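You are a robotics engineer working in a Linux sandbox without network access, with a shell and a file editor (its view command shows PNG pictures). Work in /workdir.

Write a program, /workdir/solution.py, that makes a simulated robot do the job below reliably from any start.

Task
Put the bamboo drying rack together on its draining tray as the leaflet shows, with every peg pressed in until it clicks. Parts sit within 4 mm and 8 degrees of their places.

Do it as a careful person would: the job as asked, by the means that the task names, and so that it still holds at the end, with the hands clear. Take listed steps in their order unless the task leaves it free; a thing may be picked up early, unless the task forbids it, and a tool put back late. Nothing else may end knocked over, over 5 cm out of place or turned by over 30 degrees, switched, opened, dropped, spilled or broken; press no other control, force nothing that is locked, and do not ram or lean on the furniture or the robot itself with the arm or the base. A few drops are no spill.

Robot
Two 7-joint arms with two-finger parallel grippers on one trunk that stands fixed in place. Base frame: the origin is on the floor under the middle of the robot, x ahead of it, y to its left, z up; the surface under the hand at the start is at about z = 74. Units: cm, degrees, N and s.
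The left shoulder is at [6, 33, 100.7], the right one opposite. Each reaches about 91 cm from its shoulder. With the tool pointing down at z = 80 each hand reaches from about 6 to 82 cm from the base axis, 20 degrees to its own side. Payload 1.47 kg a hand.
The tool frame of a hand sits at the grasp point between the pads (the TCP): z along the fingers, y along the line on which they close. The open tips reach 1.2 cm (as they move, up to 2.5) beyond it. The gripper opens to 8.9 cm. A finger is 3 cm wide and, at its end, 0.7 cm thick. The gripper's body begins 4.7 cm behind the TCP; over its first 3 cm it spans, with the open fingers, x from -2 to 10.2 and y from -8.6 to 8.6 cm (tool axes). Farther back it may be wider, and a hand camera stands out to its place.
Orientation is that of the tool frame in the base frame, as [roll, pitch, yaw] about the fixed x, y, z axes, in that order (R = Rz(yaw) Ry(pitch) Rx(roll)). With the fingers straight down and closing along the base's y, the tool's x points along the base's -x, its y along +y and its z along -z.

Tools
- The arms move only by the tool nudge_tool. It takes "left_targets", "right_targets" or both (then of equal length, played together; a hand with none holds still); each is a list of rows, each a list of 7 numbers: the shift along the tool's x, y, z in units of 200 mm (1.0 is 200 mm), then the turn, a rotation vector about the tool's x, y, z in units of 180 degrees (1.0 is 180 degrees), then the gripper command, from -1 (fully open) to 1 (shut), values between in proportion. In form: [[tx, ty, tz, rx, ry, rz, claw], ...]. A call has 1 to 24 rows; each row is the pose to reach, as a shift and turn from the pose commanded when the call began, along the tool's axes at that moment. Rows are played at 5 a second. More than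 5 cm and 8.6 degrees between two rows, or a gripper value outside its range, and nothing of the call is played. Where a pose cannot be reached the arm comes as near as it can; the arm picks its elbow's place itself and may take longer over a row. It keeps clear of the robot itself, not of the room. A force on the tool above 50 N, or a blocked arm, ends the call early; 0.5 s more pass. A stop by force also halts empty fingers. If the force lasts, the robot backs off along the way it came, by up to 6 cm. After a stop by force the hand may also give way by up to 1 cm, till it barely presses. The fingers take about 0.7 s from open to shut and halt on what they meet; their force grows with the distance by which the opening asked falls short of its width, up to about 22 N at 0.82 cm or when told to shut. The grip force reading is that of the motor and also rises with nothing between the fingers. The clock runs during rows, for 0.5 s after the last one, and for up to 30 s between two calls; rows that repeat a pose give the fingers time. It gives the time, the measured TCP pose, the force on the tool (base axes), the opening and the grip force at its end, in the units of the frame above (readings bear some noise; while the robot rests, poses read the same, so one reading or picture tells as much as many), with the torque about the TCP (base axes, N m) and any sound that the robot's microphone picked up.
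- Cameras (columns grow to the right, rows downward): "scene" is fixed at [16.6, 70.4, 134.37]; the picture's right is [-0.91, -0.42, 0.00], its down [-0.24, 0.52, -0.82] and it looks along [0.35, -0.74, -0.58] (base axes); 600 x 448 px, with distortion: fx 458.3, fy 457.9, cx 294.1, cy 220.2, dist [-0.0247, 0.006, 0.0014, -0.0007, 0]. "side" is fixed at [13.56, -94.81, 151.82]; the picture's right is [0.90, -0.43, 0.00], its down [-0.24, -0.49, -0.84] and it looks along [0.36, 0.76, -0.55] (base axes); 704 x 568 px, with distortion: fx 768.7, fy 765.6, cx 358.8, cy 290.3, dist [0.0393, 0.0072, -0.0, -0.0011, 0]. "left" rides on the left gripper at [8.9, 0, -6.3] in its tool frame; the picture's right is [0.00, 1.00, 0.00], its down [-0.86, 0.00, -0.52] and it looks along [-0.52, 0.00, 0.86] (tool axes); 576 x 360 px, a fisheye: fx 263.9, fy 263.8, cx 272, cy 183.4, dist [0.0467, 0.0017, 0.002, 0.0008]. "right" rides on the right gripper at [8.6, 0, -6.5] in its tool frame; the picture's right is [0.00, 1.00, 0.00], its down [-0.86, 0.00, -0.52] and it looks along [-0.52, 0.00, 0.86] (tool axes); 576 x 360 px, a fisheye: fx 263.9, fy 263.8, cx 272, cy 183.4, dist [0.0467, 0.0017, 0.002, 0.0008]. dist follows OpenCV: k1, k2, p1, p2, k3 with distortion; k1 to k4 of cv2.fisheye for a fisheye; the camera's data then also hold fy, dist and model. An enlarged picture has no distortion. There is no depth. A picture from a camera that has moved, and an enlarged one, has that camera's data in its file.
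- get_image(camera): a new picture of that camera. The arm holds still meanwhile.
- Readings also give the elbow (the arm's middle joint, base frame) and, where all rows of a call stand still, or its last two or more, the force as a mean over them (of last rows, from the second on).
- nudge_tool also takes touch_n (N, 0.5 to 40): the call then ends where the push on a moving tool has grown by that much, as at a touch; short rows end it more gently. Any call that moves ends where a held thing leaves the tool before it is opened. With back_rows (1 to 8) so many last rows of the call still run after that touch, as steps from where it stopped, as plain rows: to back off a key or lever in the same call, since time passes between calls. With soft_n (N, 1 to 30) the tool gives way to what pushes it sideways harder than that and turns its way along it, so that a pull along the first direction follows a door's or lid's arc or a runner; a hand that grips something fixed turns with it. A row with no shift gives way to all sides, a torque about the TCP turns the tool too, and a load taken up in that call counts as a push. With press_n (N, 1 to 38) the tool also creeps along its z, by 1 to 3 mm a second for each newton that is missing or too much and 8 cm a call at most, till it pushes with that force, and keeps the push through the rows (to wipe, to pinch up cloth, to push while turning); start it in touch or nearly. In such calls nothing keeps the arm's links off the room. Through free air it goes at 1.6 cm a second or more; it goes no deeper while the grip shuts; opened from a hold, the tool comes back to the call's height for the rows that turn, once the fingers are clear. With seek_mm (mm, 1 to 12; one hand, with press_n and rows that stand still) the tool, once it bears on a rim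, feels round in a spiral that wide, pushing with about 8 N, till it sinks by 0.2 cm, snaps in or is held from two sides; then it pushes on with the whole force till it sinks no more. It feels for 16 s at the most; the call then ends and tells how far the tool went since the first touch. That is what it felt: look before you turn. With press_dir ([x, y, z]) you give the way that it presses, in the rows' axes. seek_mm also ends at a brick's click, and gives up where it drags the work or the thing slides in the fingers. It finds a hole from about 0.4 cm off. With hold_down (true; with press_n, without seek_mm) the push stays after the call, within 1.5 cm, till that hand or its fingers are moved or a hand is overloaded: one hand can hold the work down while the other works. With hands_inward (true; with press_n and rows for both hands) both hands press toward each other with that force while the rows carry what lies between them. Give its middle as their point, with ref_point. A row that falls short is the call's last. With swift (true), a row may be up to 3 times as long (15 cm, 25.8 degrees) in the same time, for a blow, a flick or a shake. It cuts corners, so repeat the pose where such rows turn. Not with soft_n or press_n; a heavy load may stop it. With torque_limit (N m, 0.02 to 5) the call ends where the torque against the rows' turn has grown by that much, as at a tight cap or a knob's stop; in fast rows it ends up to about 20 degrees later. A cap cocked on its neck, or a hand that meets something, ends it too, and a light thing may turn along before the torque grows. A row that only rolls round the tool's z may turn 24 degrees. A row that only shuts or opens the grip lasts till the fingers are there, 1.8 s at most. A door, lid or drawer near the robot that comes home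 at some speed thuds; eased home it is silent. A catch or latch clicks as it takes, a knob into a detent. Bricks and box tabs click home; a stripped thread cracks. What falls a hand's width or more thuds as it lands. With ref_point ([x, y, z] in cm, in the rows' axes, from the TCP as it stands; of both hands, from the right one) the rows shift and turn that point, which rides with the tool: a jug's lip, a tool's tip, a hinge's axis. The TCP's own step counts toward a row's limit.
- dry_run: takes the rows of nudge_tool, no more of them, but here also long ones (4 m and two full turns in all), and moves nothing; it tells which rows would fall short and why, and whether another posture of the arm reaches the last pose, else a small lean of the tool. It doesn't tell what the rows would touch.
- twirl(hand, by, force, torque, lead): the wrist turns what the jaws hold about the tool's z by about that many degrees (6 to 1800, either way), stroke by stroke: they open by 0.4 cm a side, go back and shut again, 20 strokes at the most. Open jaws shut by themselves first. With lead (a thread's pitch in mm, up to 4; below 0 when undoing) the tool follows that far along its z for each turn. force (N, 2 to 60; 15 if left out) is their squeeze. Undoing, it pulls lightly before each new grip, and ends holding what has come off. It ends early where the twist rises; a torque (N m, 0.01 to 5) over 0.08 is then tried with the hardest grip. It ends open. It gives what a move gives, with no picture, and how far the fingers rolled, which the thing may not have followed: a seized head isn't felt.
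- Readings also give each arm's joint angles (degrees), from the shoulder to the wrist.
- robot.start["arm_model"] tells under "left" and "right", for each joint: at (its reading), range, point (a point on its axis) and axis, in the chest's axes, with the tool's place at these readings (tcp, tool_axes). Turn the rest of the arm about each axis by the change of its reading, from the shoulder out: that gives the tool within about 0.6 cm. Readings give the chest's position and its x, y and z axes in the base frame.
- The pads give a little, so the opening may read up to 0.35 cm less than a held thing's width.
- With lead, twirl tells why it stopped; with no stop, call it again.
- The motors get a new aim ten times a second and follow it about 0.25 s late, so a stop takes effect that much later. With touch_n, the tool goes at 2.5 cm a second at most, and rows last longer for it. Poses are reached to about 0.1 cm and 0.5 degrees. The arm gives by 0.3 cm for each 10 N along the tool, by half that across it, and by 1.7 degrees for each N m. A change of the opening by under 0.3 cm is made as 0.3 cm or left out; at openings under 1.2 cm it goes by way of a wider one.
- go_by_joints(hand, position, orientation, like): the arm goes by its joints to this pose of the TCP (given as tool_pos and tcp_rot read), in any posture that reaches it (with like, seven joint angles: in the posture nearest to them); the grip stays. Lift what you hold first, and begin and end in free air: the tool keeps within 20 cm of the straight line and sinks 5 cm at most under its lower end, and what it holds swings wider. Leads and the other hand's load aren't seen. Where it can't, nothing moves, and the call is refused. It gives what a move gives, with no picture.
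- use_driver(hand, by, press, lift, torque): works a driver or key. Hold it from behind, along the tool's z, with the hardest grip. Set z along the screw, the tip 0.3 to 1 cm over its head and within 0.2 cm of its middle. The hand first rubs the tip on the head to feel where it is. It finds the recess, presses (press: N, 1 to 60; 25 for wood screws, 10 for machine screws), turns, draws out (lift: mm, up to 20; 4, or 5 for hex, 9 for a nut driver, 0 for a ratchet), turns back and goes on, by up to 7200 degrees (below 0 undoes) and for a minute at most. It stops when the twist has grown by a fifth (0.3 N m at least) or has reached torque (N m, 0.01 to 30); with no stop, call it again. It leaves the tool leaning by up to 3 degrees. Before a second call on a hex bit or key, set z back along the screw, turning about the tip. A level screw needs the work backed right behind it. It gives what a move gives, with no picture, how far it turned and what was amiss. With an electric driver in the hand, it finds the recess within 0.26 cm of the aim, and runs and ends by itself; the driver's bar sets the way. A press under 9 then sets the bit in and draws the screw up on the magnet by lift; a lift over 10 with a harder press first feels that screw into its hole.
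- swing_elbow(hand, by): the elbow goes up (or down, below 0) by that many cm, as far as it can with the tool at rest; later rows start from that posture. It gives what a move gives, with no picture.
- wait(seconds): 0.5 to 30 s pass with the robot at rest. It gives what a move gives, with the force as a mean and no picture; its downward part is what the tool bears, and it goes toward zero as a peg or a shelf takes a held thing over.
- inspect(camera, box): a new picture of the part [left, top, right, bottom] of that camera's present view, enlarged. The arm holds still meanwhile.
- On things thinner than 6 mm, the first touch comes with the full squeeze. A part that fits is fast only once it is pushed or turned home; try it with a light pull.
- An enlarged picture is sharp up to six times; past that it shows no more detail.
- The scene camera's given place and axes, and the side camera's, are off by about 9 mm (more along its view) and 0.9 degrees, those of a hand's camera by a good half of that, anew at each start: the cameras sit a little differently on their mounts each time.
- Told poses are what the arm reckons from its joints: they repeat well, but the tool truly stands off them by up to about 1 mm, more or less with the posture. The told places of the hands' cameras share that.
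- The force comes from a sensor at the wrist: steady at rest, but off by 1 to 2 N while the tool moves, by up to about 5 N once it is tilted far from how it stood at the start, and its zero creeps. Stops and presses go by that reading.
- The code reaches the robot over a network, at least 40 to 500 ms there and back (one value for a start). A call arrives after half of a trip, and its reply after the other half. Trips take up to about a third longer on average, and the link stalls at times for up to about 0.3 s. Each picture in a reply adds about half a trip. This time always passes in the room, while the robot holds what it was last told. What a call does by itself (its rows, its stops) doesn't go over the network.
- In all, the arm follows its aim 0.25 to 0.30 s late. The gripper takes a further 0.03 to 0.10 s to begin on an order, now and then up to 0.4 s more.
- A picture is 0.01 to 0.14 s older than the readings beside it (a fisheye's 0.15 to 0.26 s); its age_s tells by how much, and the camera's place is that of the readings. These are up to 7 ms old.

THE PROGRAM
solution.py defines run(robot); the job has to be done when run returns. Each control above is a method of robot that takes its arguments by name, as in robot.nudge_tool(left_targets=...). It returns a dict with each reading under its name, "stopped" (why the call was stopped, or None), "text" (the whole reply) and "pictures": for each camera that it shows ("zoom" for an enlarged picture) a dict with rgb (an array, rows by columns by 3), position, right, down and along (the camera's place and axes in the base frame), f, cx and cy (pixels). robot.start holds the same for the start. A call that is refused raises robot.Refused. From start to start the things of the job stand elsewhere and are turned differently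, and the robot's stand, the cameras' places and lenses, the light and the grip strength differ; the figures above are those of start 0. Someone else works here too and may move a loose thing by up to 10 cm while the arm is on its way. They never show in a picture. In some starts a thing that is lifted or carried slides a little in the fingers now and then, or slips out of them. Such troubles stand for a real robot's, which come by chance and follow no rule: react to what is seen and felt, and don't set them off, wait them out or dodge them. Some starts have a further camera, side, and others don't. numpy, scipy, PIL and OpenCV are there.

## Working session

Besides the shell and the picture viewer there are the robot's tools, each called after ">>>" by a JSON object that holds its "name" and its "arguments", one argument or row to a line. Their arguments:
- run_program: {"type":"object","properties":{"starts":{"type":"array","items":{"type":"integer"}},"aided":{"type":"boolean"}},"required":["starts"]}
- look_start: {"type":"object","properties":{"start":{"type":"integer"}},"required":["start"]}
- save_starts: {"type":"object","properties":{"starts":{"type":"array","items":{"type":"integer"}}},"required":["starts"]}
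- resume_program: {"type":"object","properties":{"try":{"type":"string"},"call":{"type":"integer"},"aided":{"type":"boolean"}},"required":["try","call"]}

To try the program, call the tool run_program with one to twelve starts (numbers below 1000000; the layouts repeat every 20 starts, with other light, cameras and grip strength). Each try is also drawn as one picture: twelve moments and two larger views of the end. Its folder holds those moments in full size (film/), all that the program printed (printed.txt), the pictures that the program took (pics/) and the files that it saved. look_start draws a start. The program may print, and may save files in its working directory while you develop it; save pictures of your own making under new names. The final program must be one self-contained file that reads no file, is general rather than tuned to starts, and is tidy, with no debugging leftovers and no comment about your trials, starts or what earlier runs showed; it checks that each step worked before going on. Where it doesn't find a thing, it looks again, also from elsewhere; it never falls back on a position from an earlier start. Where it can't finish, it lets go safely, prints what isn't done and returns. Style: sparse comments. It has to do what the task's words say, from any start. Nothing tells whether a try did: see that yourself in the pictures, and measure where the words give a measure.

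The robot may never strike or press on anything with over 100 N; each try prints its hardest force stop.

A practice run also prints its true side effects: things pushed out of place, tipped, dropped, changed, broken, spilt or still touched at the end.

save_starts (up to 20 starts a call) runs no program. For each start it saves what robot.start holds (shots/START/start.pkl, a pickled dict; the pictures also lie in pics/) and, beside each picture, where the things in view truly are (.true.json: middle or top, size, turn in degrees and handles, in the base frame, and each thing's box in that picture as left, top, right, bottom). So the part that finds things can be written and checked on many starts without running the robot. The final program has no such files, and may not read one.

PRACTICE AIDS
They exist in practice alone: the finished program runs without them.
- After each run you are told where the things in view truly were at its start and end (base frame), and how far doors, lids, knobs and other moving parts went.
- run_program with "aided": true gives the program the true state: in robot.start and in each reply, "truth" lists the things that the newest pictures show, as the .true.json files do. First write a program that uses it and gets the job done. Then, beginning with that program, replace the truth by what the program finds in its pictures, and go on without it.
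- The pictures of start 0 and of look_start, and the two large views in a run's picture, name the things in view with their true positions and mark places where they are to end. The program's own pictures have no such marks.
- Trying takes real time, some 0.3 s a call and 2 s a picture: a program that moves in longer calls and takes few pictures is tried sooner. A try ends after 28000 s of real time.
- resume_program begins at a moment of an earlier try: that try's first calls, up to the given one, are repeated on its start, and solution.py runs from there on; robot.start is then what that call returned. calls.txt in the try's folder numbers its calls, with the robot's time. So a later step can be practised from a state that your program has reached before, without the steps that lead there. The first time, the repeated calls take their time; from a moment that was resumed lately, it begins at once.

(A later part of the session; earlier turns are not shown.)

```bash
cd /workdir && ls dev tmp runs && cat build.sh && wc -l dev/*.py && cat dev/a_*.py dev/b_shapes.py
```

```text
dev:
a_geom.py
arm0.py
b_shapes.py
base0.py
c_vision.py
d_arm.py
dbg.py
e_plan.py
f_job.py
fit0.py
x_survey.py
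z_debug.py

runs:
002_start0
003_start0
004_start0
005_start0
006_start15
006_start3
006_start4
006_start8
007_start0
007_start1
007_start13
007_start3
008_start0
009_start0
010_start100
010_start101
010_start102
010_start104
010_start109
010_start115

tmp:
a.png
b.png
cal.py
dev_v2
left0.png
left1.png
mL.npy
mounts.py
o1.txt
o2.txt
ortho.py
right0.png
right1.png
scene0.png
scene1.png
sheet.py
show.sh
t1.py
t10.py
t11.py
t12.py
t13.py
t14.py
t2.py
t20.py
t21.py
t22.py
t3.py
t4.py
t5.py
t6.py
t7.py
t8.py
t9.py
trays.pkl
trays.py
v1.py
v2.py
v3.py
v4.py
y102.png
y104.png
#!/bin/bash
cd /workdir; cat dev/[a-f]_*.py $@ > solution.py; python -c "import solution"
   76 dev/a_geom.py
   56 dev/arm0.py
  239 dev/b_shapes.py
   23 dev/base0.py
  349 dev/c_vision.py
  118 dev/d_arm.py
  102 dev/dbg.py
  126 dev/e_plan.py
  381 dev/f_job.py
   39 dev/fit0.py
   20 dev/x_survey.py
   69 dev/z_debug.py
 1598 total
"""Assembles the bamboo drying rack: rails, slats, shelf, pegs, cup. Units: cm, degrees, N."""
import itertools

import cv2
import numpy as np
from scipy.ndimage import uniform_filter
from scipy.spatial.transform import Rotation

UP = np.array([0.0, 0.0, 1.0])
DOWN_TOOL = np.diag([-1.0, 1.0, -1.0, 1.0])


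class Trouble(Exception):
    """A step that did not work out and may be tried anew."""


def unit(v):
    v = np.asarray(v, float)
    return v / np.maximum(np.linalg.norm(v, axis=-1, keepdims=True), 1e-9)


def frame(position=(0, 0, 0), rotvec=(0, 0, 0)):
    T = np.eye(4)
    T[:3, :3] = cv2.Rodrigues(np.radians(np.asarray(rotvec, float)))[0]
    T[:3, 3] = position
    return T


def flat(x, y, z, yaw=0.0):
    return frame((x, y, z), (0, 0, yaw))


def inv(T):
    out = np.eye(4)
    out[:3, :3] = T[:3, :3].T
    out[:3, 3] = -T[:3, :3].T @ T[:3, 3]
    return out


def apply(T, points):
    return np.asarray(points, float) @ T[:3, :3].T + T[:3, 3]


def shifted(T, by):
    out = T.copy()
    out[:3, 3] += by
    return out


def raised(T, dz):
    return shifted(T, UP * dz)


def rotvec_of(T):
    return Rotation.from_matrix(T[:3, :3]).as_rotvec(degrees=True)


def yaw_of(T):
    return np.degrees(np.arctan2(T[1, 0], T[0, 0]))


def wrap(angle):
    return (angle + 180) % 360 - 180


def angle_between(a, b):
    return np.degrees(np.arccos(np.clip(unit(a) @ unit(b), -1, 1)))


def swing(a, b):
    """Rotation vector of the shortest turn from direction a to direction b."""
    return unit(np.cross(a, b)) * angle_between(a, b)


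def gap(A, B):
    return np.linalg.norm(A[:3, 3] - B[:3, 3]), np.linalg.norm(rotvec_of(inv(A) @ B))


# ---------------------------------------------------------------- the kit

TABLE = 74.0
SHINE, COOL, WHITE, YELLOW = range(4)  # the picture channels in which an edge shows best
FLOOR = 0.4  # the tray's floor above the table
RAIL_Y = 6.0
NOTCH_X = (-10.6, -6.2, -1.8, 2.6)
SHELF_X = 8.8
HOLE_X = 3.0
TENON = 1.0


def box(x, y, z):
    return np.array([sorted(x), sorted(y), sorted(z)], float).T


def box_points(boxes, step):
    """Points all over the faces of the boxes."""
    out = []
    for lo, hi in boxes:
        axes = [np.linspace(a, b, int(np.ceil((b - a) / step)) + 1) for a, b in zip(lo, hi)]
        grid = np.stack(np.meshgrid(*axes, indexing="ij"), -1).reshape(-1, 3)
        out.append(grid[((grid == lo) | (grid == hi)).any(1)])
    return np.vstack(out)


EDGE = np.dtype([(name, float, 3) for name in ("point", "tangent", "out", "face", "beyond")] + [("channel", int)])


def line_edge(a, b, out, face, channel=SHINE, step=0.5):
    """Samples along the edge of a face; `out` is the way out of that face."""
    a, b = np.array(a, float), np.array(b, float)
    length = np.linalg.norm(b - a)
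    along = np.linspace(0.2, length - 0.2, max(4, int(length / step)))
    return [(a + unit(b - a) * t, unit(b - a), out, face, out, channel) for t in along]


def ring_edge(x, z, radius, outward, face_z, channel=SHINE):
    angles = np.linspace(0, 2 * np.pi, 2 * int(5 + 6 * radius), endpoint=False)
    return [(r * radius + (x, 0, z), np.cross(UP, r), outward * r, face_z * UP, outward * r, channel)
            for r in np.c_[np.cos(angles), np.sin(angles), 0 * angles]]


def silhouette(edges):
    """The same edges, for where only one of their two faces is seen."""
    return [(point, tangent, unit(np.add(face, beyond)), face, beyond, YELLOW)
            for point, tangent, _, face, beyond, _ in edges]


class Shape:
    """Boxes for hiding and clearance, points well inside, and edges to match in pictures."""
    round = bamboo = False
    hides = False  # whether it stands tall enough to hide parts
    steep = 0.15  # how squarely a face has to look at the camera

    def __init__(self, name, size, boxes, edges=(), core=(), step=0.6):
        self.name, self.size = name, np.array(size, float)
        self.boxes = np.array(boxes)
        self.edges = np.array(list(edges), EDGE)
        self.core = np.array(core, float)
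        self.skin = box_points(self.boxes, step)

    def shown(self, edges, eyes, ups):
        """For each eye and upward direction in the shape's frame: which edges show."""
        rays = unit(eyes[:, None] - edges["point"])
        face, beyond = (rays * edges["face"]).sum(2), (rays * edges["beyond"]).sum(2)
        lit = (edges["channel"] != SHINE) | (ups @ edges["face"].T > 0.6)
        return np.where(edges["channel"] == YELLOW, face * beyond < 0, (face > self.steep) & lit)

    def outline(self, pose, eye):
        return self.edges[self.shown(self.edges, apply(inv(pose), [eye]), pose[2:3, :3])[0]]


class Bar(Shape):
    """A bar along x, with notches (middle, width) cut into its top or, at a depth below 0, its underside."""
    bamboo = hides = True

    def __init__(self, name, size, notches, depth, holes=(), hole_radius=0.0):
        hx, hy, hz = np.array(size) / 2
        s = np.sign(depth)
        cuts = [-hx] + [x + k * w / 2 for x, w in notches for k in (-1, 1)] + [hx]
        floor = s * hz - depth
        boxes = [box((-hx, hx), (-hy, hy), (-s * hz, floor))]
        corners = []  # the two ends of an edge and the two faces that meet there
        for k in (-1, 1):
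            corners += [((-hx, k * hy, -s * hz), (hx, k * hy, -s * hz), (0, k, 0), (0, 0, -s)),
                        ((k * hx, -hy, -s * hz), (k * hx, hy, -s * hz), (k, 0, 0), (0, 0, -s))]
        for i, (a, b) in enumerate(zip(cuts, cuts[1:])):
            z = floor if i % 2 else s * hz
            corners += [((a, k * hy, z), (b, k * hy, z), (0, k, 0), (0, 0, s)) for k in (-1, 1)]
            if i % 2:
                continue
            boxes.append(box((a, b), (-hy, hy), (floor, z)))
            for x, k in ((a, -1), (b, 1)):
                foot, chamfer = (floor, 0.05 * (depth > 0)) if abs(x) < hx else (-z, 0)
                corners.append(((x - k * chamfer, -hy, z), (x - k * chamfer, hy, z), (k, 0, 0), (0, 0, s)))
                if abs(z - foot) > 0.5:
                    corners += [((x, j * hy, foot), (x, j * hy, z), (k, 0, 0), (0, j, 0)) for j in (-1, 1)]
        edges = []
        for a, b, one, other in corners:
            step = 0.5 if a[0] != b[0] else 0.25
            line = line_edge(a, b, one, other, step=step)
            edges += line + line_edge(a, b, other, one, step=step) + silhouette(line)
        for x, k in itertools.product(holes, (-1, 1)):
            edges += ring_edge(x, k * hz, hole_radius, -1, k)
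        along = np.array([0.9, -0.9, 0.45, -0.45, 0.7, -0.7, 0.2, -0.2]) * hx
        core = [(x, 0, 0) for x in along if hole_radius < 1 or abs(x) > 3]
        super().__init__(name, size, boxes, edges, core)
        self.period = 360 if depth > 0 else 180


class Rod(Shape):
    """A round thing along z. Its edges are given in a frame whose x points at the eye."""
    round = hides = True
    period = 360

    def __init__(self, name, steps, edges, core=()):
        boxes = [box((-radius * a, radius * a), (-radius * b, radius * b), span)
                 for radius, span in steps for a, b in ((0.95, 0.4), (0.4, 0.95), (0.72, 0.72))]
        radius, (_, top) = steps[0]
        super().__init__(name, (2 * radius, 2 * radius, 2 * top), boxes, edges, core)


def flanks(radius, low, high, channel):
    return [(point, tangent, out, (1, 0, 0), (-1, 0, 0), channel) for k in (-1, 1)
            for point, tangent, out, *_ in line_edge((0, k * radius, low), (0, k * radius, high), (0, k, 0), UP, step=0.3)]


class Peg(Rod):
    bamboo = True
    steep = 0.7

    def __init__(self, radius=0.64, half=4.25, tenon_radius=0.4):
        shoulder = TENON - half
        edges = flanks(radius, shoulder, half - 0.2, YELLOW) + flanks(tenon_radius, -half, shoulder, YELLOW)
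        edges += ring_edge(0, half - 0.05, radius - 0.04, 1, 1) + silhouette(ring_edge(0, half - 0.05, radius, 1, 1))
        edges += silhouette(ring_edge(0, shoulder, radius, 1, -1) + ring_edge(0, -half, tenon_radius - 0.1, 1, -1))
        core = [(0, 0, z) for z in (3.4, -2.7, 1.2, -1.2, 2.3)]
        super().__init__("peg", [(radius, (shoulder, half)), (tenon_radius, (-half, shoulder))], edges, core)


class Cup(Rod):
    def __init__(self, radius=2.2, half=5.0):
        edges = ring_edge(0, half, radius, 1, 1, WHITE) + ring_edge(0, half, radius - 0.3, -1, 1, WHITE)
        super().__init__("cup", [(radius, (-half, half))], edges)


class Leaflet(Shape):
    """The card that stands behind the tray, from the middle of its lower edge, with y up its face."""

    def __init__(self, half=21.0, height=30.0):
        edges = line_edge((-half, 0, 0), (half, 0, 0), (0, -1, 0), UP, WHITE, 1.0)
        for k in (-1, 1):
            edges += line_edge((k * half, 0, 0), (k * half, 10, 0), (k, 0, 0), UP, WHITE)
        super().__init__("leaflet", (2 * half, height, 1), [box((-half, half), (0, height), (-1, 0))], edges, step=2.0)


class Tray(Shape):
    """The tray, from the middle of its underside, with x along the rails."""
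    period = 180

    def __init__(self, hx=14.036, hy=9.518, rim=1.40, wall=1.52, inner=0.796, outer=1.107, end=13.126, bead=0.175):
        boxes = [box((-13.8, 13.8), (-9.3, 9.3), (0, FLOOR))]
        edges = []
        x, y, z = hx - bead, hy - bead, rim - bead
        for k in (-1, 1):
            boxes += [box((-13, 13), (k * 9.25, k * 9.45), (0, z)), box((k * 13.75, k * 13.95), (-8.5, 8.5), (0, z))]
            edges += line_edge((-12.6, k * y, z), (12.6, k * y, z), (0, k, 0), UP, COOL)
            edges += line_edge((k * x, -8.1, z), (k * x, 8.1, z), (k, 0, 0), UP, COOL)
            for c in (-RAIL_Y, RAIL_Y):
                boxes.append(box((k * end, k * 13.5), (c - outer, c + outer), (0, wall)))
                edges += line_edge((k * end, c - 0.7, wall), (k * end, c + 0.7, wall), (-k, 0, 0), UP, WHITE)
                for j in (-1, 1):
                    boxes.append(box((k * 11, k * end), (c + j * inner, c + j * outer), (0, wall)))
                    for d, out in ((inner, -j), (outer, j)):
                        edges += line_edge((k * 11.1, c + j * d, wall), (k * 12.9, c + j * d, wall),
                                           (0, out, 0), UP, WHITE, step=0.3)
        core = [(x, y, 0) for x in (12.3, -12.3, 6, -6) for y in (8, -8, 0)]
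        super().__init__("tray", (28, 19, rim), boxes, edges, core)
        self.bead = bead

    def shown(self, edges, eyes, ups):
        toward = (unit(eyes[:, None] - edges["point"]) * edges["out"]).sum(2)
        return np.where(edges["channel"] == COOL, toward < 0.15, toward > 0.08)

    def outline(self, pose, eye):
        edges = super().outline(pose, eye)
        side = unit(np.cross(edges["tangent"], edges["point"] - apply(inv(pose), eye)))
        side *= np.sign((side * (edges["out"] + UP)).sum(1))[:, None]
        edges["point"] += self.bead * side * (edges["channel"] == COOL)[:, None]
        return edges


TRAY = Tray()
RAIL = Bar("rail", (26, 1.4, 3.2), [(x, 1.92) for x in NOTCH_X] + [(SHELF_X, 5.76)], 1.0)
SLAT = Bar("slat", (17, 1.8, 2.0), [(-RAIL_Y, 1.56), (RAIL_Y, 1.56)], -0.4, (-HOLE_X, HOLE_X), 0.43)
SHELF = Bar("shelf", (17, 5.6, 1.6), [(-RAIL_Y, 1.56), (RAIL_Y, 1.56)], -0.4, (0,), 2.32)
PEG = Peg()
CUP = Cup()
LEAFLET = Leaflet()
BLOCK = Shape("peg block", (18.5, 9.5, 1.9), [box((-9.25, 9.25), (-4.75, 4.75), (0, 1.9))])


class Thing:
    def __init__(self, shape, pose):
        self.shape, self.pose = shape, pose
        self.offset = None  # its pose in the tool's frame while it is held

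    @property
    def place(self):
        return self.pose[:3, 3]


def tip_reach(width):
    """How far the fingertips stand beyond the TCP; they swing on links 5.5 cm long."""
    return np.sqrt(5.5 ** 2 - ((width - 2) / 2) ** 2) - 3.02


def finger_boxes(width):
    e, w = tip_reach(width), width / 2
    out = []
    for k in (-1, 1):
        out += [box((-1.55, 1.55), (k * w, k * (w + 0.7)), (e - 4.0, e)),
                box((-1.0, 1.0), (k * w, k * (w + 1.35)), (e - 4.0, e - 0.7)),
                box((-1.3, 1.3), (k * w, k * (w + 2.0)), (e - 5.4, e - 4.0)),
                box((-1.5, 1.5), (k * min(w + 0.3, 1.5), k * (w + 3.4)), (-7.0, e - 5.4))]
    return np.array(out)


BODY_BOXES = np.array([box((-2.3, 2.3), (-6.2, 6.2), (-7.7, -4.7)), box((-5.8, 3.8), (-5.2, 5.2), (-14, -7.7)),
                       box((-5, 5), (-5, 5), (-30, -14)), box((6.5, 11), (-2.2, 2.2), (-9.8, -4.9)),
                       box((3, 8), (-1, 1), (-13, -7.7))])


def hand_boxes(width):
    """The whole hand, with a margin round its body."""
    return np.vstack([finger_boxes(width), BODY_BOXES + [[-0.6], [0.6]]])
```

```bash
cd /workdir && cat dev/c_vision.py
```

```text
# ---------------------------------------------------------------- seeing

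TABLE_COLOUR = np.array([140, 120, 98], np.float32)


def sample(image, uv):
    pts = np.ascontiguousarray(uv.reshape(-1, 2), np.float32)
    pad = -len(pts) % 1024
    grid = np.vstack([pts, np.zeros((pad, 2), np.float32)]).reshape(-1, 1024, 2)
    if not len(grid):
        return np.zeros(uv.shape[:-1] + image.shape[2:], np.float32)
    values = cv2.remap(image, grid, None, cv2.INTER_LINEAR, borderMode=cv2.BORDER_REPLICATE)
    return values.reshape(-1, *image.shape[2:])[:len(pts)].reshape(uv.shape[:-1] + image.shape[2:])


def hidden(eye, points, pose, boxes, grow, depth=1):
    """Which points lie behind one of the boxes, seen from the eye; with a greater depth, also before them."""
    back = inv(pose)
    origin = apply(back, eye)
    ray = apply(back, points) - origin
    ray = np.where(np.abs(ray) < 1e-9, 1e-9, ray)[:, None]
    a, b = (boxes[:, 0] - grow - origin) / ray, (boxes[:, 1] + grow - origin) / ray
    enter, leave = np.minimum(a, b).max(2), np.maximum(a, b).min(2)
    return ((enter < leave) & (enter < depth) & (leave > 0)).any(1)


class Camera:
    """What is learnt about one hand's camera: how it sits on its mount, and its colour balance."""

    def __init__(self):
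        self.error = np.eye(4)
        self.gains = None


class View:
    def __init__(self, picture, camera, tool, width):
        self.camera, self.tool, self.lens = camera, tool, picture
        self.told = camera_pose(picture)
        self.slack = np.eye(4)
        self.fingers = finger_boxes(width)
        rgb = cv2.GaussianBlur(np.asarray(picture["rgb"], np.float32), (0, 0), 0.7)
        h, w, _ = rgb.shape
        x, y = np.meshgrid(np.arange(w), np.arange(h))
        usable = (x > 3) & (y > 3) & (x < w - 4) & (y < h - 4)
        usable &= np.hypot(x - picture["cx"], y - picture["cy"]) < 1.1 * picture["f"]
        self.usable = usable.astype(np.float32)
        if camera.gains is None:
            camera.gains = TABLE_COLOUR / self.table_colour(rgb)
        r, g, b = np.moveaxis(rgb * camera.gains, 2, 0)
        self.channels = np.dstack([r + g - 1.3 * b, 2 * (b - r), 1.5 * b, 2.5 * (g - 1.22 * b)])

    @property
    def pose(self):
        return self.told @ self.camera.error @ self.slack

    @property
    def eye(self):
        return self.pose[:3, 3]

    def project(self, points):
        pose, lens = self.pose, self.lens
        d = (points - pose[:3, 3]) @ pose[:3, :3]
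        r = np.hypot(d[..., 0], d[..., 1]) + 1e-9
        angle = np.minimum(np.arctan2(r, d[..., 2]), 1.5)
        a2, k = angle * angle, lens["dist"]
        scale = angle * (1 + a2 * (k[0] + a2 * (k[1] + a2 * (k[2] + a2 * k[3])))) / r
        return np.stack([lens["cx"] + lens["f"] * scale * d[..., 0], lens["cy"] + lens["fy"] * scale * d[..., 1]], -1)

    def free(self, things=()):
        """The part of the picture that neither the fingers nor these things take up."""
        mask = self.usable.copy()
        solids = [(t.pose, t.shape.boxes) for t in things if t.shape.hides]
        for pose, boxes in [(self.tool, self.fingers)] + solids:
            for one in boxes + [[-0.15], [0.15]]:
                for piece in pieces(one, 4.0):
                    uv = self.project(apply(pose, piece))
                    cv2.fillConvexPoly(mask, cv2.convexHull(uv.round().astype(np.int32)), 0)
        return mask

    def sees(self, points, things):
        seen = sample(self.usable, self.project(points)) > 0.99
        seen &= ~hidden(self.eye, points, self.tool, self.fingers, 0.08)
        for thing in things:
            seen[seen] = ~hidden(self.eye, points[seen], thing.pose, thing.shape.boxes, -0.03)
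        return seen

    def likeness(self, uv, shape):
        """From 0 to 1, how much these pixels have the shape's colour."""
        _, cool, white, yellow = np.moveaxis(sample(self.channels, uv), -1, 0)
        if shape is TRAY:
            return np.clip((cool + 45) / 20, 0, 1) * (white < 280)
        return np.clip((yellow - 14) / 16, 0, 1)

    def table_colour(self, rgb):
        x, y = np.meshgrid(np.arange(42, 80.0), np.arange(-25, 40.0))
        uv = self.project(np.stack([x, y, 0 * x + TABLE], -1))
        colours = sample(rgb, uv)[sample(self.free(), uv) > 0.99]
        colours = colours[colours.max(1) > 40]
        warm = np.log((colours[:, 0] + 12) / (colours[:, 2] + 12))
        # The table is the commonest of the warm colours; the tray is bluer, floor and bamboo are yellower.
        levels = np.arange(0.1, 0.7, 0.01)
        votes = [np.sum(np.abs(warm - v) < 0.04) for v in levels]
        return np.median(colours[np.abs(warm - levels[np.argmax(votes)]) < 0.05], 0)


def camera_pose(picture):
    u, _, vt = np.linalg.svd(np.c_[picture["right"], picture["down"], picture["along"]])
    pose = frame(picture["position"])
    pose[:3, :3] = u @ vt
    return pose


def pieces(one, length):
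    """The corners of a box, cut into pieces short enough to stay straight in a fisheye's picture."""
    cuts = [np.linspace(a, b, int(np.ceil((b - a) / length)) + 1) for a, b in one.T]
    return [list(itertools.product(*spans)) for spans in itertools.product(*(zip(c, c[1:]) for c in cuts))]


def facing(poses, eye):
    """Poses of a round thing, turned about its axis so that x points at the eye."""
    out = poses.copy()
    z = poses[..., :3, 2]
    y = unit(np.cross(z, eye - poses[..., :3, 3] + (1e-4, 0, 0)))
    out[..., :3, 0], out[..., :3, 1] = np.cross(y, z), y
    return out


def visible_edges(view, thing, others):
    """The thing's edges that should show, in the base frame: points, tangents, ways out, channels."""
    pose = facing(thing.pose, view.eye) if thing.shape.round else thing.pose
    e = thing.shape.outline(pose, view.eye)
    points, tangents, outs = apply(pose, e["point"]), e["tangent"] @ pose[:3, :3].T, e["out"] @ pose[:3, :3].T
    others = [t for t in others if t is not thing]
    seen = view.sees(points + 0.1 * outs, others) & view.sees(points, others + [thing] * (not thing.shape.round))
    rim = e["channel"] == YELLOW
    for other in others + [thing]:
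        if other.shape.bamboo:  # bamboo has no silhouette before bamboo
            test = seen & rim
            beside = points[test] + 0.12 * outs[test] * (1 if other is thing else 2)
            seen[test] = ~hidden(view.eye, beside, other.pose, other.shape.boxes, 0, depth=9)
    return points[seen], tangents[seen], outs[seen], e["channel"][seen]


def match_edges(view, thing, others, reach):
    """For each visible edge point: the point, its normal in the picture, its channel, its offset and its strength."""
    points, tangents, outs, channel = visible_edges(view, thing, others)
    uv = view.project(points)
    along = unit(view.project(points + 0.01 * tangents) - uv)
    normals = np.c_[along[:, 1], -along[:, 0]]
    normals *= np.sign(((view.project(points + 0.01 * outs) - uv) * normals).sum(1))[:, None]
    steps = np.arange(-reach - 1.5, reach + 1.6, 0.5)
    line = uv[:, None] + steps[:, None] * normals[:, None]
    rows = np.arange(len(points))
    profile = sum(sample(view.channels, line + k * along[:, None])[rows, :, channel] for k in (-1, 0, 1)) / 3
    slope, steps = profile[:, :-4] - profile[:, 4:], steps[2:-2]
    inner = slope[:, 1:-1]
    peaks = np.where((inner >= slope[:, :-2]) & (inner >= slope[:, 2:]), inner, 0)
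    best = (peaks * np.exp(-0.5 * (steps[1:-1] / reach) ** 2)).argmax(1) + 1
    a, b, c = slope[rows, best - 1], slope[rows, best], slope[rows, best + 1]
    offsets = steps[best] + 0.25 * np.clip((a - c) / np.minimum(a - 2 * b + c, -1e-6), -1, 1)
    return points, normals, channel, offsets, np.clip((peaks[rows, best - 1] - 6) / 20, 0, 1)


def motion_rows(view, points, normals, origin, axes):
    """Pixels along the normals for each cm of shift along, and each degree of turn about, the axes."""
    uv = view.project(points)
    pull = np.stack([((view.project(points + 1e-3 * e) - uv) * normals).sum(1) * 1e3 for e in np.eye(3)], 1)
    return np.c_[pull @ axes, np.radians(np.cross(points - origin, pull) @ axes)]


def motion(step, origin, axes):
    """The move that shifts along the axes and turns about them at the origin."""
    move = frame(rotvec=axes @ step[3:])
    move[:3, 3] = origin - move[:3, :3] @ origin + axes @ step[:3]
    return move


RESTING = (1, 1, 0.03, 0.05, 0.05, 5)
LOOSE = (1, 1, 1, 5, 5, 5)
PIXEL_NOISE = np.array([0.8, 0.8, 0.8, 1.5])  # by channel


def fit(views, things, others=(), sigma=RESTING, axes=np.eye(3), reaches=(4, 3, 2, 1.5), camera=None, origin=None):
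    """Moves the things as one, and with `camera` also that camera's mount, till their edges lie on those in the views."""
    others = list(things) + [t for t in others if t not in things]
    prior = np.r_[sigma, [1] * 6 + [0.03, 0.03, 0.03, 0.04, 0.04, 0.04] * len(views) if camera else []] ** -2.0
    origin = things[0].place if origin is None else origin
    moved = np.zeros(6)
    for reach in reaches:
        blocks, offsets, weights = [], [], []
        for (j, view), thing in itertools.product(enumerate(views), things):
            points, normals, channel, off, weight = match_edges(view, thing, others, reach)
            rows = np.zeros((len(points), len(prior)))
            rows[:, :6] = motion_rows(view, points, normals, origin, axes)
            if camera:
                rows[:, 6:12] = -motion_rows(view, points, normals, view.eye, view.pose[:3, :3])
                rows[:, 12 + 6 * j:18 + 6 * j] = rows[:, 6:12]
            blocks.append(rows), offsets.append(off), weights.append(weight / PIXEL_NOISE[channel] ** 2)
        J, r, w = np.vstack(blocks), np.concatenate(offsets), np.concatenate(weights)
        errors = [camera.error] + [view.slack for view in views] if camera else []
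        state = np.concatenate([moved] + [np.r_[T[:3, 3], rotvec_of(T)] for T in errors])
        step = np.zeros(len(prior))
        for width in (1.0, 0.5, 0.3, 0.3):
            Jw = J.T * (w / (1 + ((r - J @ step) / (width * reach)) ** 2) ** 2)
            step = np.linalg.solve(Jw @ J + np.diag(prior), Jw @ r - prior * state)
        moved = moved + step[:6]
        move = motion(step[:6], origin, axes)
        origin = apply(move, origin)
        for thing in things:
            thing.pose = move @ thing.pose
        for T, change in zip(errors, step[6:].reshape(-1, 2, 3)):
            T[:] = T @ frame(*change)


def support(views, thing, others=()):
    """How well the pictures bear a thing out: the share of its edges found in place, and their number."""
    found = total = 0
    for view in views:
        points, _, _, offsets, weights = match_edges(view, thing, others, 2)
        slack = np.maximum(1.2, 0.07 * view.lens["f"] / np.linalg.norm(points - view.eye, axis=1))
        found += np.sum(np.minimum(2 * weights, 1) * (np.abs(offsets) < slack))
        total += len(points)
    return found / max(total, 1), total


def contrast(views, shape, poses, margin, others=()):
    """For many poses at once: how much the inside stands out along the outline."""
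    total, count = np.zeros(len(poses)), np.zeros(len(poses))
    edges = shape.edges[shape.edges["channel"] == COOL] if shape is TRAY else shape.edges
    edges = edges[np.random.default_rng(0).permutation(len(edges))[:400 if shape.bamboo else 70]]
    inward = min(margin, 0.15) if shape is CUP else margin
    for view in views:
        free, eye = view.free(others), view.eye
        for first in range(0, len(poses), 2000):
            part = slice(first, first + 2000)
            turned = facing(poses[part], eye) if shape.round else poses[part]
            turns, places = turned[:, :3, :3], turned[:, :3, 3]
            k, n = np.nonzero(shape.shown(edges, np.einsum("kij,ki->kj", turns, eye - places), turns[:, 2]))
            points, outs = ((turns @ edges[name].T)[k, :, n] for name in ("point", "out"))
            inner, outer = (view.project(places[k] + points + d * outs) for d in (-inward, margin))
            step = (sample(view.channels, inner) - sample(view.channels, outer))[np.arange(len(n)), edges["channel"][n]]
            ok = (sample(free, inner) > 0.99) & (sample(free, outer) > 0.99)
            total[part] += np.bincount(k, np.tanh(step / 45) * ok, len(turns))
            count[part] += np.bincount(k, ok, len(turns))
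    return total / (count + 15)


class Hull:
    """A grid over a box of space: where the views allow a thing of the shape's colour, and where they ask for one."""

    def __init__(self, views, shape, room, known):
        self.step, self.origin = 0.8 if shape is TRAY else 0.3, room[0]
        axes = [np.arange(a, b + 1e-6, self.step) for a, b in room.T]
        self.points = np.stack(np.meshgrid(*axes, indexing="ij"), -1)
        votes = []
        for view in views:
            uv = view.project(self.points)
            votes.append(np.where(sample(view.free(known), uv) > 0.99, view.likeness(uv, shape), 2))
        votes = np.sort(votes + [np.full(self.points.shape[:3], 2)], 0)
        shown = (votes < 2).sum(0)
        # Of four views or more, one may have something else in front.
        self.miss = np.where(shown > 0, 1 - np.minimum(np.where(shown > 3, votes[1], votes[0]), 1), 0.3)
        if shape is not TRAY:  # the floor has the bamboo's colour, but all over
            width = int(9 / self.step)
            self.miss[uniform_filter(((self.miss < 0.5) & (shown > 0)) * 1.0, (width, width, 1)) > 0.75] = 1

    def miss_at(self, points):
        index = np.round((points - self.origin) / self.step).astype(int)
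        return self.miss[tuple(np.clip(index, 0, np.array(self.miss.shape) - 1).T)]

    def fill(self, shape, turns):
        """The poses with these turns at which the shape lies within the hull."""
        anchors, out = self.points[self.miss < 0.5], []
        for turn in turns:
            spots = anchors - apply(turn, shape.core[0])
            misses = np.zeros(len(spots))
            for i, point in enumerate(apply(turn, shape.core)):
                misses += self.miss_at(spots + point)
                keep = misses < 0.7 + 0.1 * i
                spots, misses = spots[keep], misses[keep]
            out.append(poses_at(spots, turn))
        return np.concatenate(out)


def poses_at(spots, turn):
    poses = np.tile(turn, (len(spots), 1, 1))
    poses[:, :3, 3] = spots
    return poses


def best_apart(poses, scores, shape, count):
    """The best poses that are not next to a better one."""
    found = []
    while len(found) < count and len(poses) and scores.max() > 0.2:
        best = poses[scores.argmax()]
        found.append(best)
        apart = np.linalg.norm(poses[:, :3, 3] - best[:3, 3], axis=1) > 1.5
        axes = [2] if shape.round else [0, 1, 2]
        apart |= (poses[:, :3, axes] * best[:3, axes]).sum(1).min(1) < 0.95
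        poses, scores = poses[apart], scores[apart]
    return found


def search_upright(views, shape, area, level, count, known=()):
    """Likely poses, best first, of a shape that stands upright at this level within the area."""
    z = level + (0 if shape is TRAY else shape.size[2] / 2)
    reach = shape.size[2] / 2 if shape is PEG else 0
    hull = Hull(views, shape, box(*area, (z - reach, z + reach)), known)
    if shape is CUP:
        poses = poses_at(hull.points.reshape(-1, 3), np.eye(4))
    else:
        poses = hull.fill(shape, [flat(0, 0, 0, yaw) for yaw in range(0, 1 if shape.round else shape.period, 3)])
        poses = poses[np.abs(poses[:, 2, 3] - z) < hull.step / 2]
        poses[:, 2, 3] = z
    return best_apart(poses, contrast(views, shape, poses, 0.7 if shape is TRAY else 0.35, known), shape, count)


def search_fallen(views, shape, area, count, known):
    """Likely poses, best first, of a bamboo part that lies in any way within the area."""
    hull = Hull(views, shape, box(*area, (TABLE + 0.6, TABLE + 9)), known)
    step = 80 / shape.size.max()
    along_x = frame(rotvec=(0, 90 * shape.round, 0))
    lines = hull.fill(shape, [flat(0, 0, 0, yaw) @ frame(rotvec=(0, pitch, 0)) @ along_x
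                              for pitch in np.arange(0, 90 if shape.round else 35, step)
                              for yaw in np.arange(0, 360, step / np.cos(np.radians(pitch)))])
    if shape.round:
        ways = [np.eye(4), frame(rotvec=(180, 0, 0))]
    else:
        ways = [flat(0, 0, 0, yaw) @ frame(rotvec=(roll, 0, 0))
                for yaw in range(0, shape.period, 180) for roll in (0, 90, 180, 270)]
    lines = lines[np.random.default_rng(0).permutation(len(lines))[:40000 // len(ways)]]
    poses = np.concatenate([lines @ way for way in ways])
    return best_apart(poses, contrast(views, shape, poses, 0.35, known), shape, count)


def slide_in(views, thing, others, spans, axes=np.eye(3), origin=None, margin=0.2):
    """Tries the thing on a grid of shifts and turns (span and step for each of six) and leaves it at the best."""
    ranges = [np.arange(-span, span + 1e-6, step) if span else [0] for span, step in spans]
    steps = np.array(list(itertools.product(*ranges)))
    origin = thing.place if origin is None else origin
    turns = Rotation.from_rotvec(steps[:, 3:] @ axes.T, degrees=True).as_matrix()
    poses = np.tile(np.eye(4), (len(steps), 1, 1))
    poses[:, :3, :3] = turns @ thing.pose[:3, :3]
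    poses[:, :3, 3] = turns @ (thing.place - origin) + origin + steps[:, :3] @ axes.T
    scores = contrast(views, thing.shape, poses, margin, [t for t in others if t is not thing])
    scores -= 0.02 * np.sum((steps / [max(span, 1e-6) for span, _ in spans]) ** 2, 1)
    thing.pose = poses[scores.argmax()]
```

```bash
cd /workdir && cat dev/d_arm.py dev/e_plan.py
```

```text
# ---------------------------------------------------------------- moving

OPEN = 8.87
TWIST_LIMIT = 158


class Arm:
    def __init__(self, robot, side):
        self.robot, self.side = robot, side
        self.sign = 1 if side == "left" else -1
        start = robot.start
        model = start["arm_model"][side]
        points = np.array(model["point"])
        self.shoulder = points[1] @ np.array(start["chest axes"]) + start["chest position"]
        self.span = np.linalg.norm(points[3] - points[1]) + np.linalg.norm(points[4] - points[3])
        wrist = (points[5] - model["tcp"]) @ np.array(model["tool_axes"]).T
        self.wrist_back, self.wrist_aside = -wrist[2], np.hypot(*wrist[:2])
        self.camera = Camera()
        self.clicked = False
        self.read(start)
        self.aim, self.settled, self.opening = self.pose, 1, OPEN
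        self.mount = inv(self.pose) @ View(start["pictures"][side], self.camera, self.pose, self.width).told

    def read(self, reply):
        self.pose = frame(reply[self.side + "_tool_pos"])
        self.pose[:3, :3] = Rotation.from_euler("xyz", reply[self.side + "_tcp_rot"], degrees=True).as_matrix()
        self.joints = np.array(reply[self.side + "_joint angles"])
        self.width = reply[self.side + "_width"]
        self.force = np.array(reply[self.side + "_ft_force"])
        self.clicked |= any(word in str(reply.get("heard")) for word in ("snap", "click"))

    def reach(self, tool):
        """How much of the arm's stretch is left at this pose, and about how far its last joint is turned."""
        x, y, z = apply(inv(tool), self.shoulder)
        spare = self.span - np.hypot(np.hypot(x, y) - self.wrist_aside, z + self.wrist_back)
        return spare, np.degrees(np.arctan2(-y, -x))

    def path(self, start, goal, twist, stride):
        """Straight steps to the goal, rolling the way round that the wrist allows."""
        lean = swing(start[:3, 2], goal[:3, 2])
        leant = frame(rotvec=lean) @ start
        leant[:3, 3] = goal[:3, 3]
        roll = rotvec_of(inv(leant) @ goal)[2]
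        wanted = twist + wrap(self.reach(leant)[1] - twist) - self.reach(goal)[1]
        roll += 360 * round((wanted - roll) / 360)
        shift = goal[:3, 3] - start[:3, 3]
        n = int(np.ceil(max(1, np.linalg.norm(shift) / stride, np.hypot(np.linalg.norm(lean), roll) / 8)))
        steps = []
        for t in np.arange(1, n + 1) / n:
            steps.append(frame(rotvec=lean * t) @ start @ frame(rotvec=(0, 0, roll * t)))
            steps[-1][:3, 3] = start[:3, 3] + shift * t
        return steps

    def route(self, goals, stride=4.0):
        twist = self.reach(self.aim)[1]
        twist += 360 * round((self.sign * self.joints[6] - twist) / 360)
        steps = [self.aim]
        for goal in goals:
            steps += self.path(steps[-1], goal, twist, stride)
            twist = self.reach(goal)[1]
        return steps[1:]

    def play(self, steps, **options):
        changes = [inv(self.aim) @ step for step in steps]
        rows = [[*d[:3, 3] / 20, *rotvec_of(d) / 180, 1 - 2 * self.opening / OPEN] for d in changes]
        reply = self.robot.nudge_tool(**{self.side + "_targets": np.array(rows).tolist()}, **options)
        self.read(reply)
        distance, angle = gap(self.pose, steps[-1])
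        if reply["stopped"] or "press_n" in options or distance > 0.4 or angle > 1.5:
            self.aim, self.settled = self.pose, 0
        else:
            self.aim = steps[-1]
        return reply

    def move(self, *goals, stride=4.0, **options):
        """Goes through the goals; tells whether it got there without a stop."""
        steps = self.route(goals, stride) + [goals[-1]]
        for part in np.array_split(steps, np.ceil(len(steps) / 24)):
            if self.play(part, **options)["stopped"]:
                return False
        # Rows count from the commanded pose, which after a stop is known only through the readings.
        self.settled += 1
        miss = inv(self.aim) @ self.pose
        self.aim = self.aim @ frame(miss[:3, 3] / self.settled, rotvec_of(miss) / self.settled)
        distance, angle = gap(self.pose, goals[-1])
        return distance < 0.6 and angle < 2.5

    def grip(self, opening):
        self.opening = opening
        self.play([self.aim] * 2)

    def look(self):
        picture = self.robot.get_image(camera=self.side)["pictures"][self.side]
        return View(picture, self.camera, self.pose, self.width)

    def facing_down_at(self, eye, target, heading):
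        """The tool pose that puts the camera at `eye`, looking at the target."""
        camera = flat(*eye, heading) @ DOWN_TOOL
        camera[:3, :3] = camera[:3, :3] @ self.mount[:3, :3]
        camera[:3, :3] = frame(rotvec=swing(camera[:3, 2], np.subtract(target, eye)))[:3, :3] @ camera[:3, :3]
        return camera @ inv(self.mount)

    def park(self):
        """Takes the hand out of the way and brings the elbow back up if it has wandered."""
        home = flat(38, 42 * self.sign, TABLE + 32, 90 * self.sign) @ DOWN_TOOL
        self.move(raised(self.aim, max(0, TABLE + 24 - self.aim[2, 3])), home)
        if abs(self.joints[2]) > 35:
            x, y, _ = home[:3, 3] - self.shoulder
            like = [-self.sign * np.degrees(np.arctan2(y, x)), -25, 0, 125, 0, 80, self.sign * self.reach(home)[1]]
            orientation = Rotation.from_matrix(home[:3, :3]).as_euler("xyz", degrees=True)
            try:
                self.read(self.robot.go_by_joints(hand=self.side, position=home[:3, 3].tolist(),
                                                  orientation=orientation.tolist(), like=np.array(like).tolist()))
                self.aim, self.settled = self.pose, 0
            except self.robot.Refused:
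                pass


# ---------------------------------------------------------------- planning

def distance_to(points, pose, boxes):
    """The least distance, up to 3 cm, from the points to the boxes; below 0 if one is inside."""
    local = apply(inv(pose), points)
    local = local[((local > boxes[:, 0].min(0) - 3) & (local < boxes[:, 1].max(0) + 3)).all(1)]
    least = 3.0
    for lo, hi in boxes:
        d = np.maximum(lo - local, local - hi)
        d = d[d.max(1) < least]
        if len(d):
            least = min(least, (np.linalg.norm(np.maximum(d, 0), axis=1) + np.minimum(d.max(1), 0)).min())
    return least


def lowest(pose, boxes):
    return (boxes * pose[2, :3]).min(1).sum(1).min() + pose[2, 3]


def skins(things):
    """Points on the things; those of the leaflet stand a little before it."""
    return np.vstack([apply(t.pose, t.shape.skin + 1.5 * UP * (t.shape is LEAFLET)) for t in things])


def clearance(points, tool, opening):
    boxes = hand_boxes(opening)
    return min(distance_to(points, tool, boxes), lowest(tool, boxes) - TABLE + 0.2)


class Grasp:
    """The tool's pose in a thing's frame, given by the middle between the fingertips."""

    def __init__(self, tips, heading, lean, width, cost):
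        self.tool = flat(*tips, heading) @ frame(rotvec=(0, lean, 0)) @ DOWN_TOOL @ frame((0, 0, -tip_reach(width)))
        self.width, self.cost = width, cost + (lean / 22) ** 2 + (lean < 0) * (lean / 12) ** 2


LEANS = (0, 10, 20, 28, 35, -10)  # above 0 the camera's side goes up


def grasps_of(shape):
    hx, hy, hz = shape.size / 2
    out = []
    for lean in LEANS:
        slant = np.sin(np.radians(lean))
        if shape.round:
            out.append(Grasp((-1.2 * slant, 0, hz - 2.7), 0, lean, 2 * hx, 0))
            continue
        z = -hz + (0.7 if shape is RAIL else 0.35) + 1.55 * abs(slant)
        shifts = (0, 1.5, 3, 5, 7, 9) if shape is RAIL else (0, 1.5, 3)
        for heading, x in itertools.product((0, 180), {k * x for x in shifts for k in (-1, 1)}):
            out.append(Grasp((x, 0, z), heading, lean, 2 * hy, (x / 4) ** 2))
        if shape is SHELF:  # one finger in the hole, one on the end: only to bring it nearer
            for heading, x in itertools.product((90, 270), (-5.1, 5.1)):
                out.append(Grasp((x, 0, z), heading, lean, 6.8, 8))
    return out


def variants(shape, pose, rolls):
    """Poses that are as good as this one, or nearly, with their costs."""
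    if shape.round:
        return [(pose @ flat(0, 0, 0, yaw), 0) for yaw in range(0, 360, 12)]
    return [(pose @ flat(0, 0, 0, yaw) @ frame(rotvec=(k * roll, 0, 0)), (3 * roll / max(rolls)) ** 2)
            for yaw in range(0, 360, shape.period) for roll in rolls for k in {1, -1 if roll else 1}]


def strain(arm, tools):
    """How awkward these poses are for the arm; infinite where it can't take them."""
    spare, twist = np.array([arm.reach(tool) for tool in tools]).T
    spare, twist = spare.min(), np.abs(twist).max()
    if spare < 0.8 or twist > TWIST_LIMIT:
        return np.inf
    return 0.3 * max(0, 5 - spare) ** 2 + (max(0, twist - 70) / 60) ** 2


def backed_off(tool, by):
    return tool @ frame((0, 0, -by))


def best_stance(arm, grasp, poses, points, limit):
    """The cheapest way, below the limit, to have the hand on a thing at one of these poses: cost, pose, opening."""
    ranked = []
    for pose, cost in poses:
        tool = pose @ grasp.tool
        ranked.append((cost + strain(arm, [tool, raised(tool, 6), backed_off(tool, 7)]), len(ranked), pose))
    best = None
    for cost, _, pose in sorted(ranked):
        if cost >= limit:
            break
        tool = pose @ grasp.tool
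        for spread, penalty in ((1.5, 0), (0.8, 0.7)):
            opening = grasp.width + spread
            # A rolled hand stays higher, so that its lower finger clears the table.
            rise = max(0, TABLE + 0.3 - lowest(tool, finger_boxes(opening)))
            room = min(clearance(points, backed_off(raised(tool, rise), back), opening) for back in (0, 3))
            total = cost + penalty + 4 * rise + 8 * max(0, 0.45 - room)
            if room > 0.08 and total < limit:
                best, limit = (total, raised(pose, rise), opening), total
            if room > 0.4:
                break
    return best


class Plan:
    def __init__(self, arm, thing, grasp, pick, place):
        self.arm, self.thing, self.grasp = arm, thing, grasp
        self.cost = grasp.cost + pick[0] + place[0]
        self.pick, self.pick_opening = pick[1:]
        self.place, self.place_opening = place[1:]


def plan_move(arms, thing, goal, things, limit=60):
    """The best hand and grasp to take the thing from where it is to the goal, or None."""
    points = skins([t for t in things if t is not thing])
    picks = variants(thing.shape, thing.pose, (0, 2, 4) if thing.shape is SHELF else (0, 4, 8, 12))
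    places = variants(thing.shape, goal, (0, 2.5, 5) if thing.shape is RAIL else (0, 1.5, 3))
    best = None
    for grasp, arm in itertools.product(sorted(grasps_of(thing.shape), key=lambda g: g.cost), arms):
        pick = best_stance(arm, grasp, picks, points, limit - grasp.cost)
        place = pick and best_stance(arm, grasp, places, points, limit - grasp.cost - pick[0])
        if place:
            best = Plan(arm, thing, grasp, pick, place)
            limit = best.cost
    return best
```

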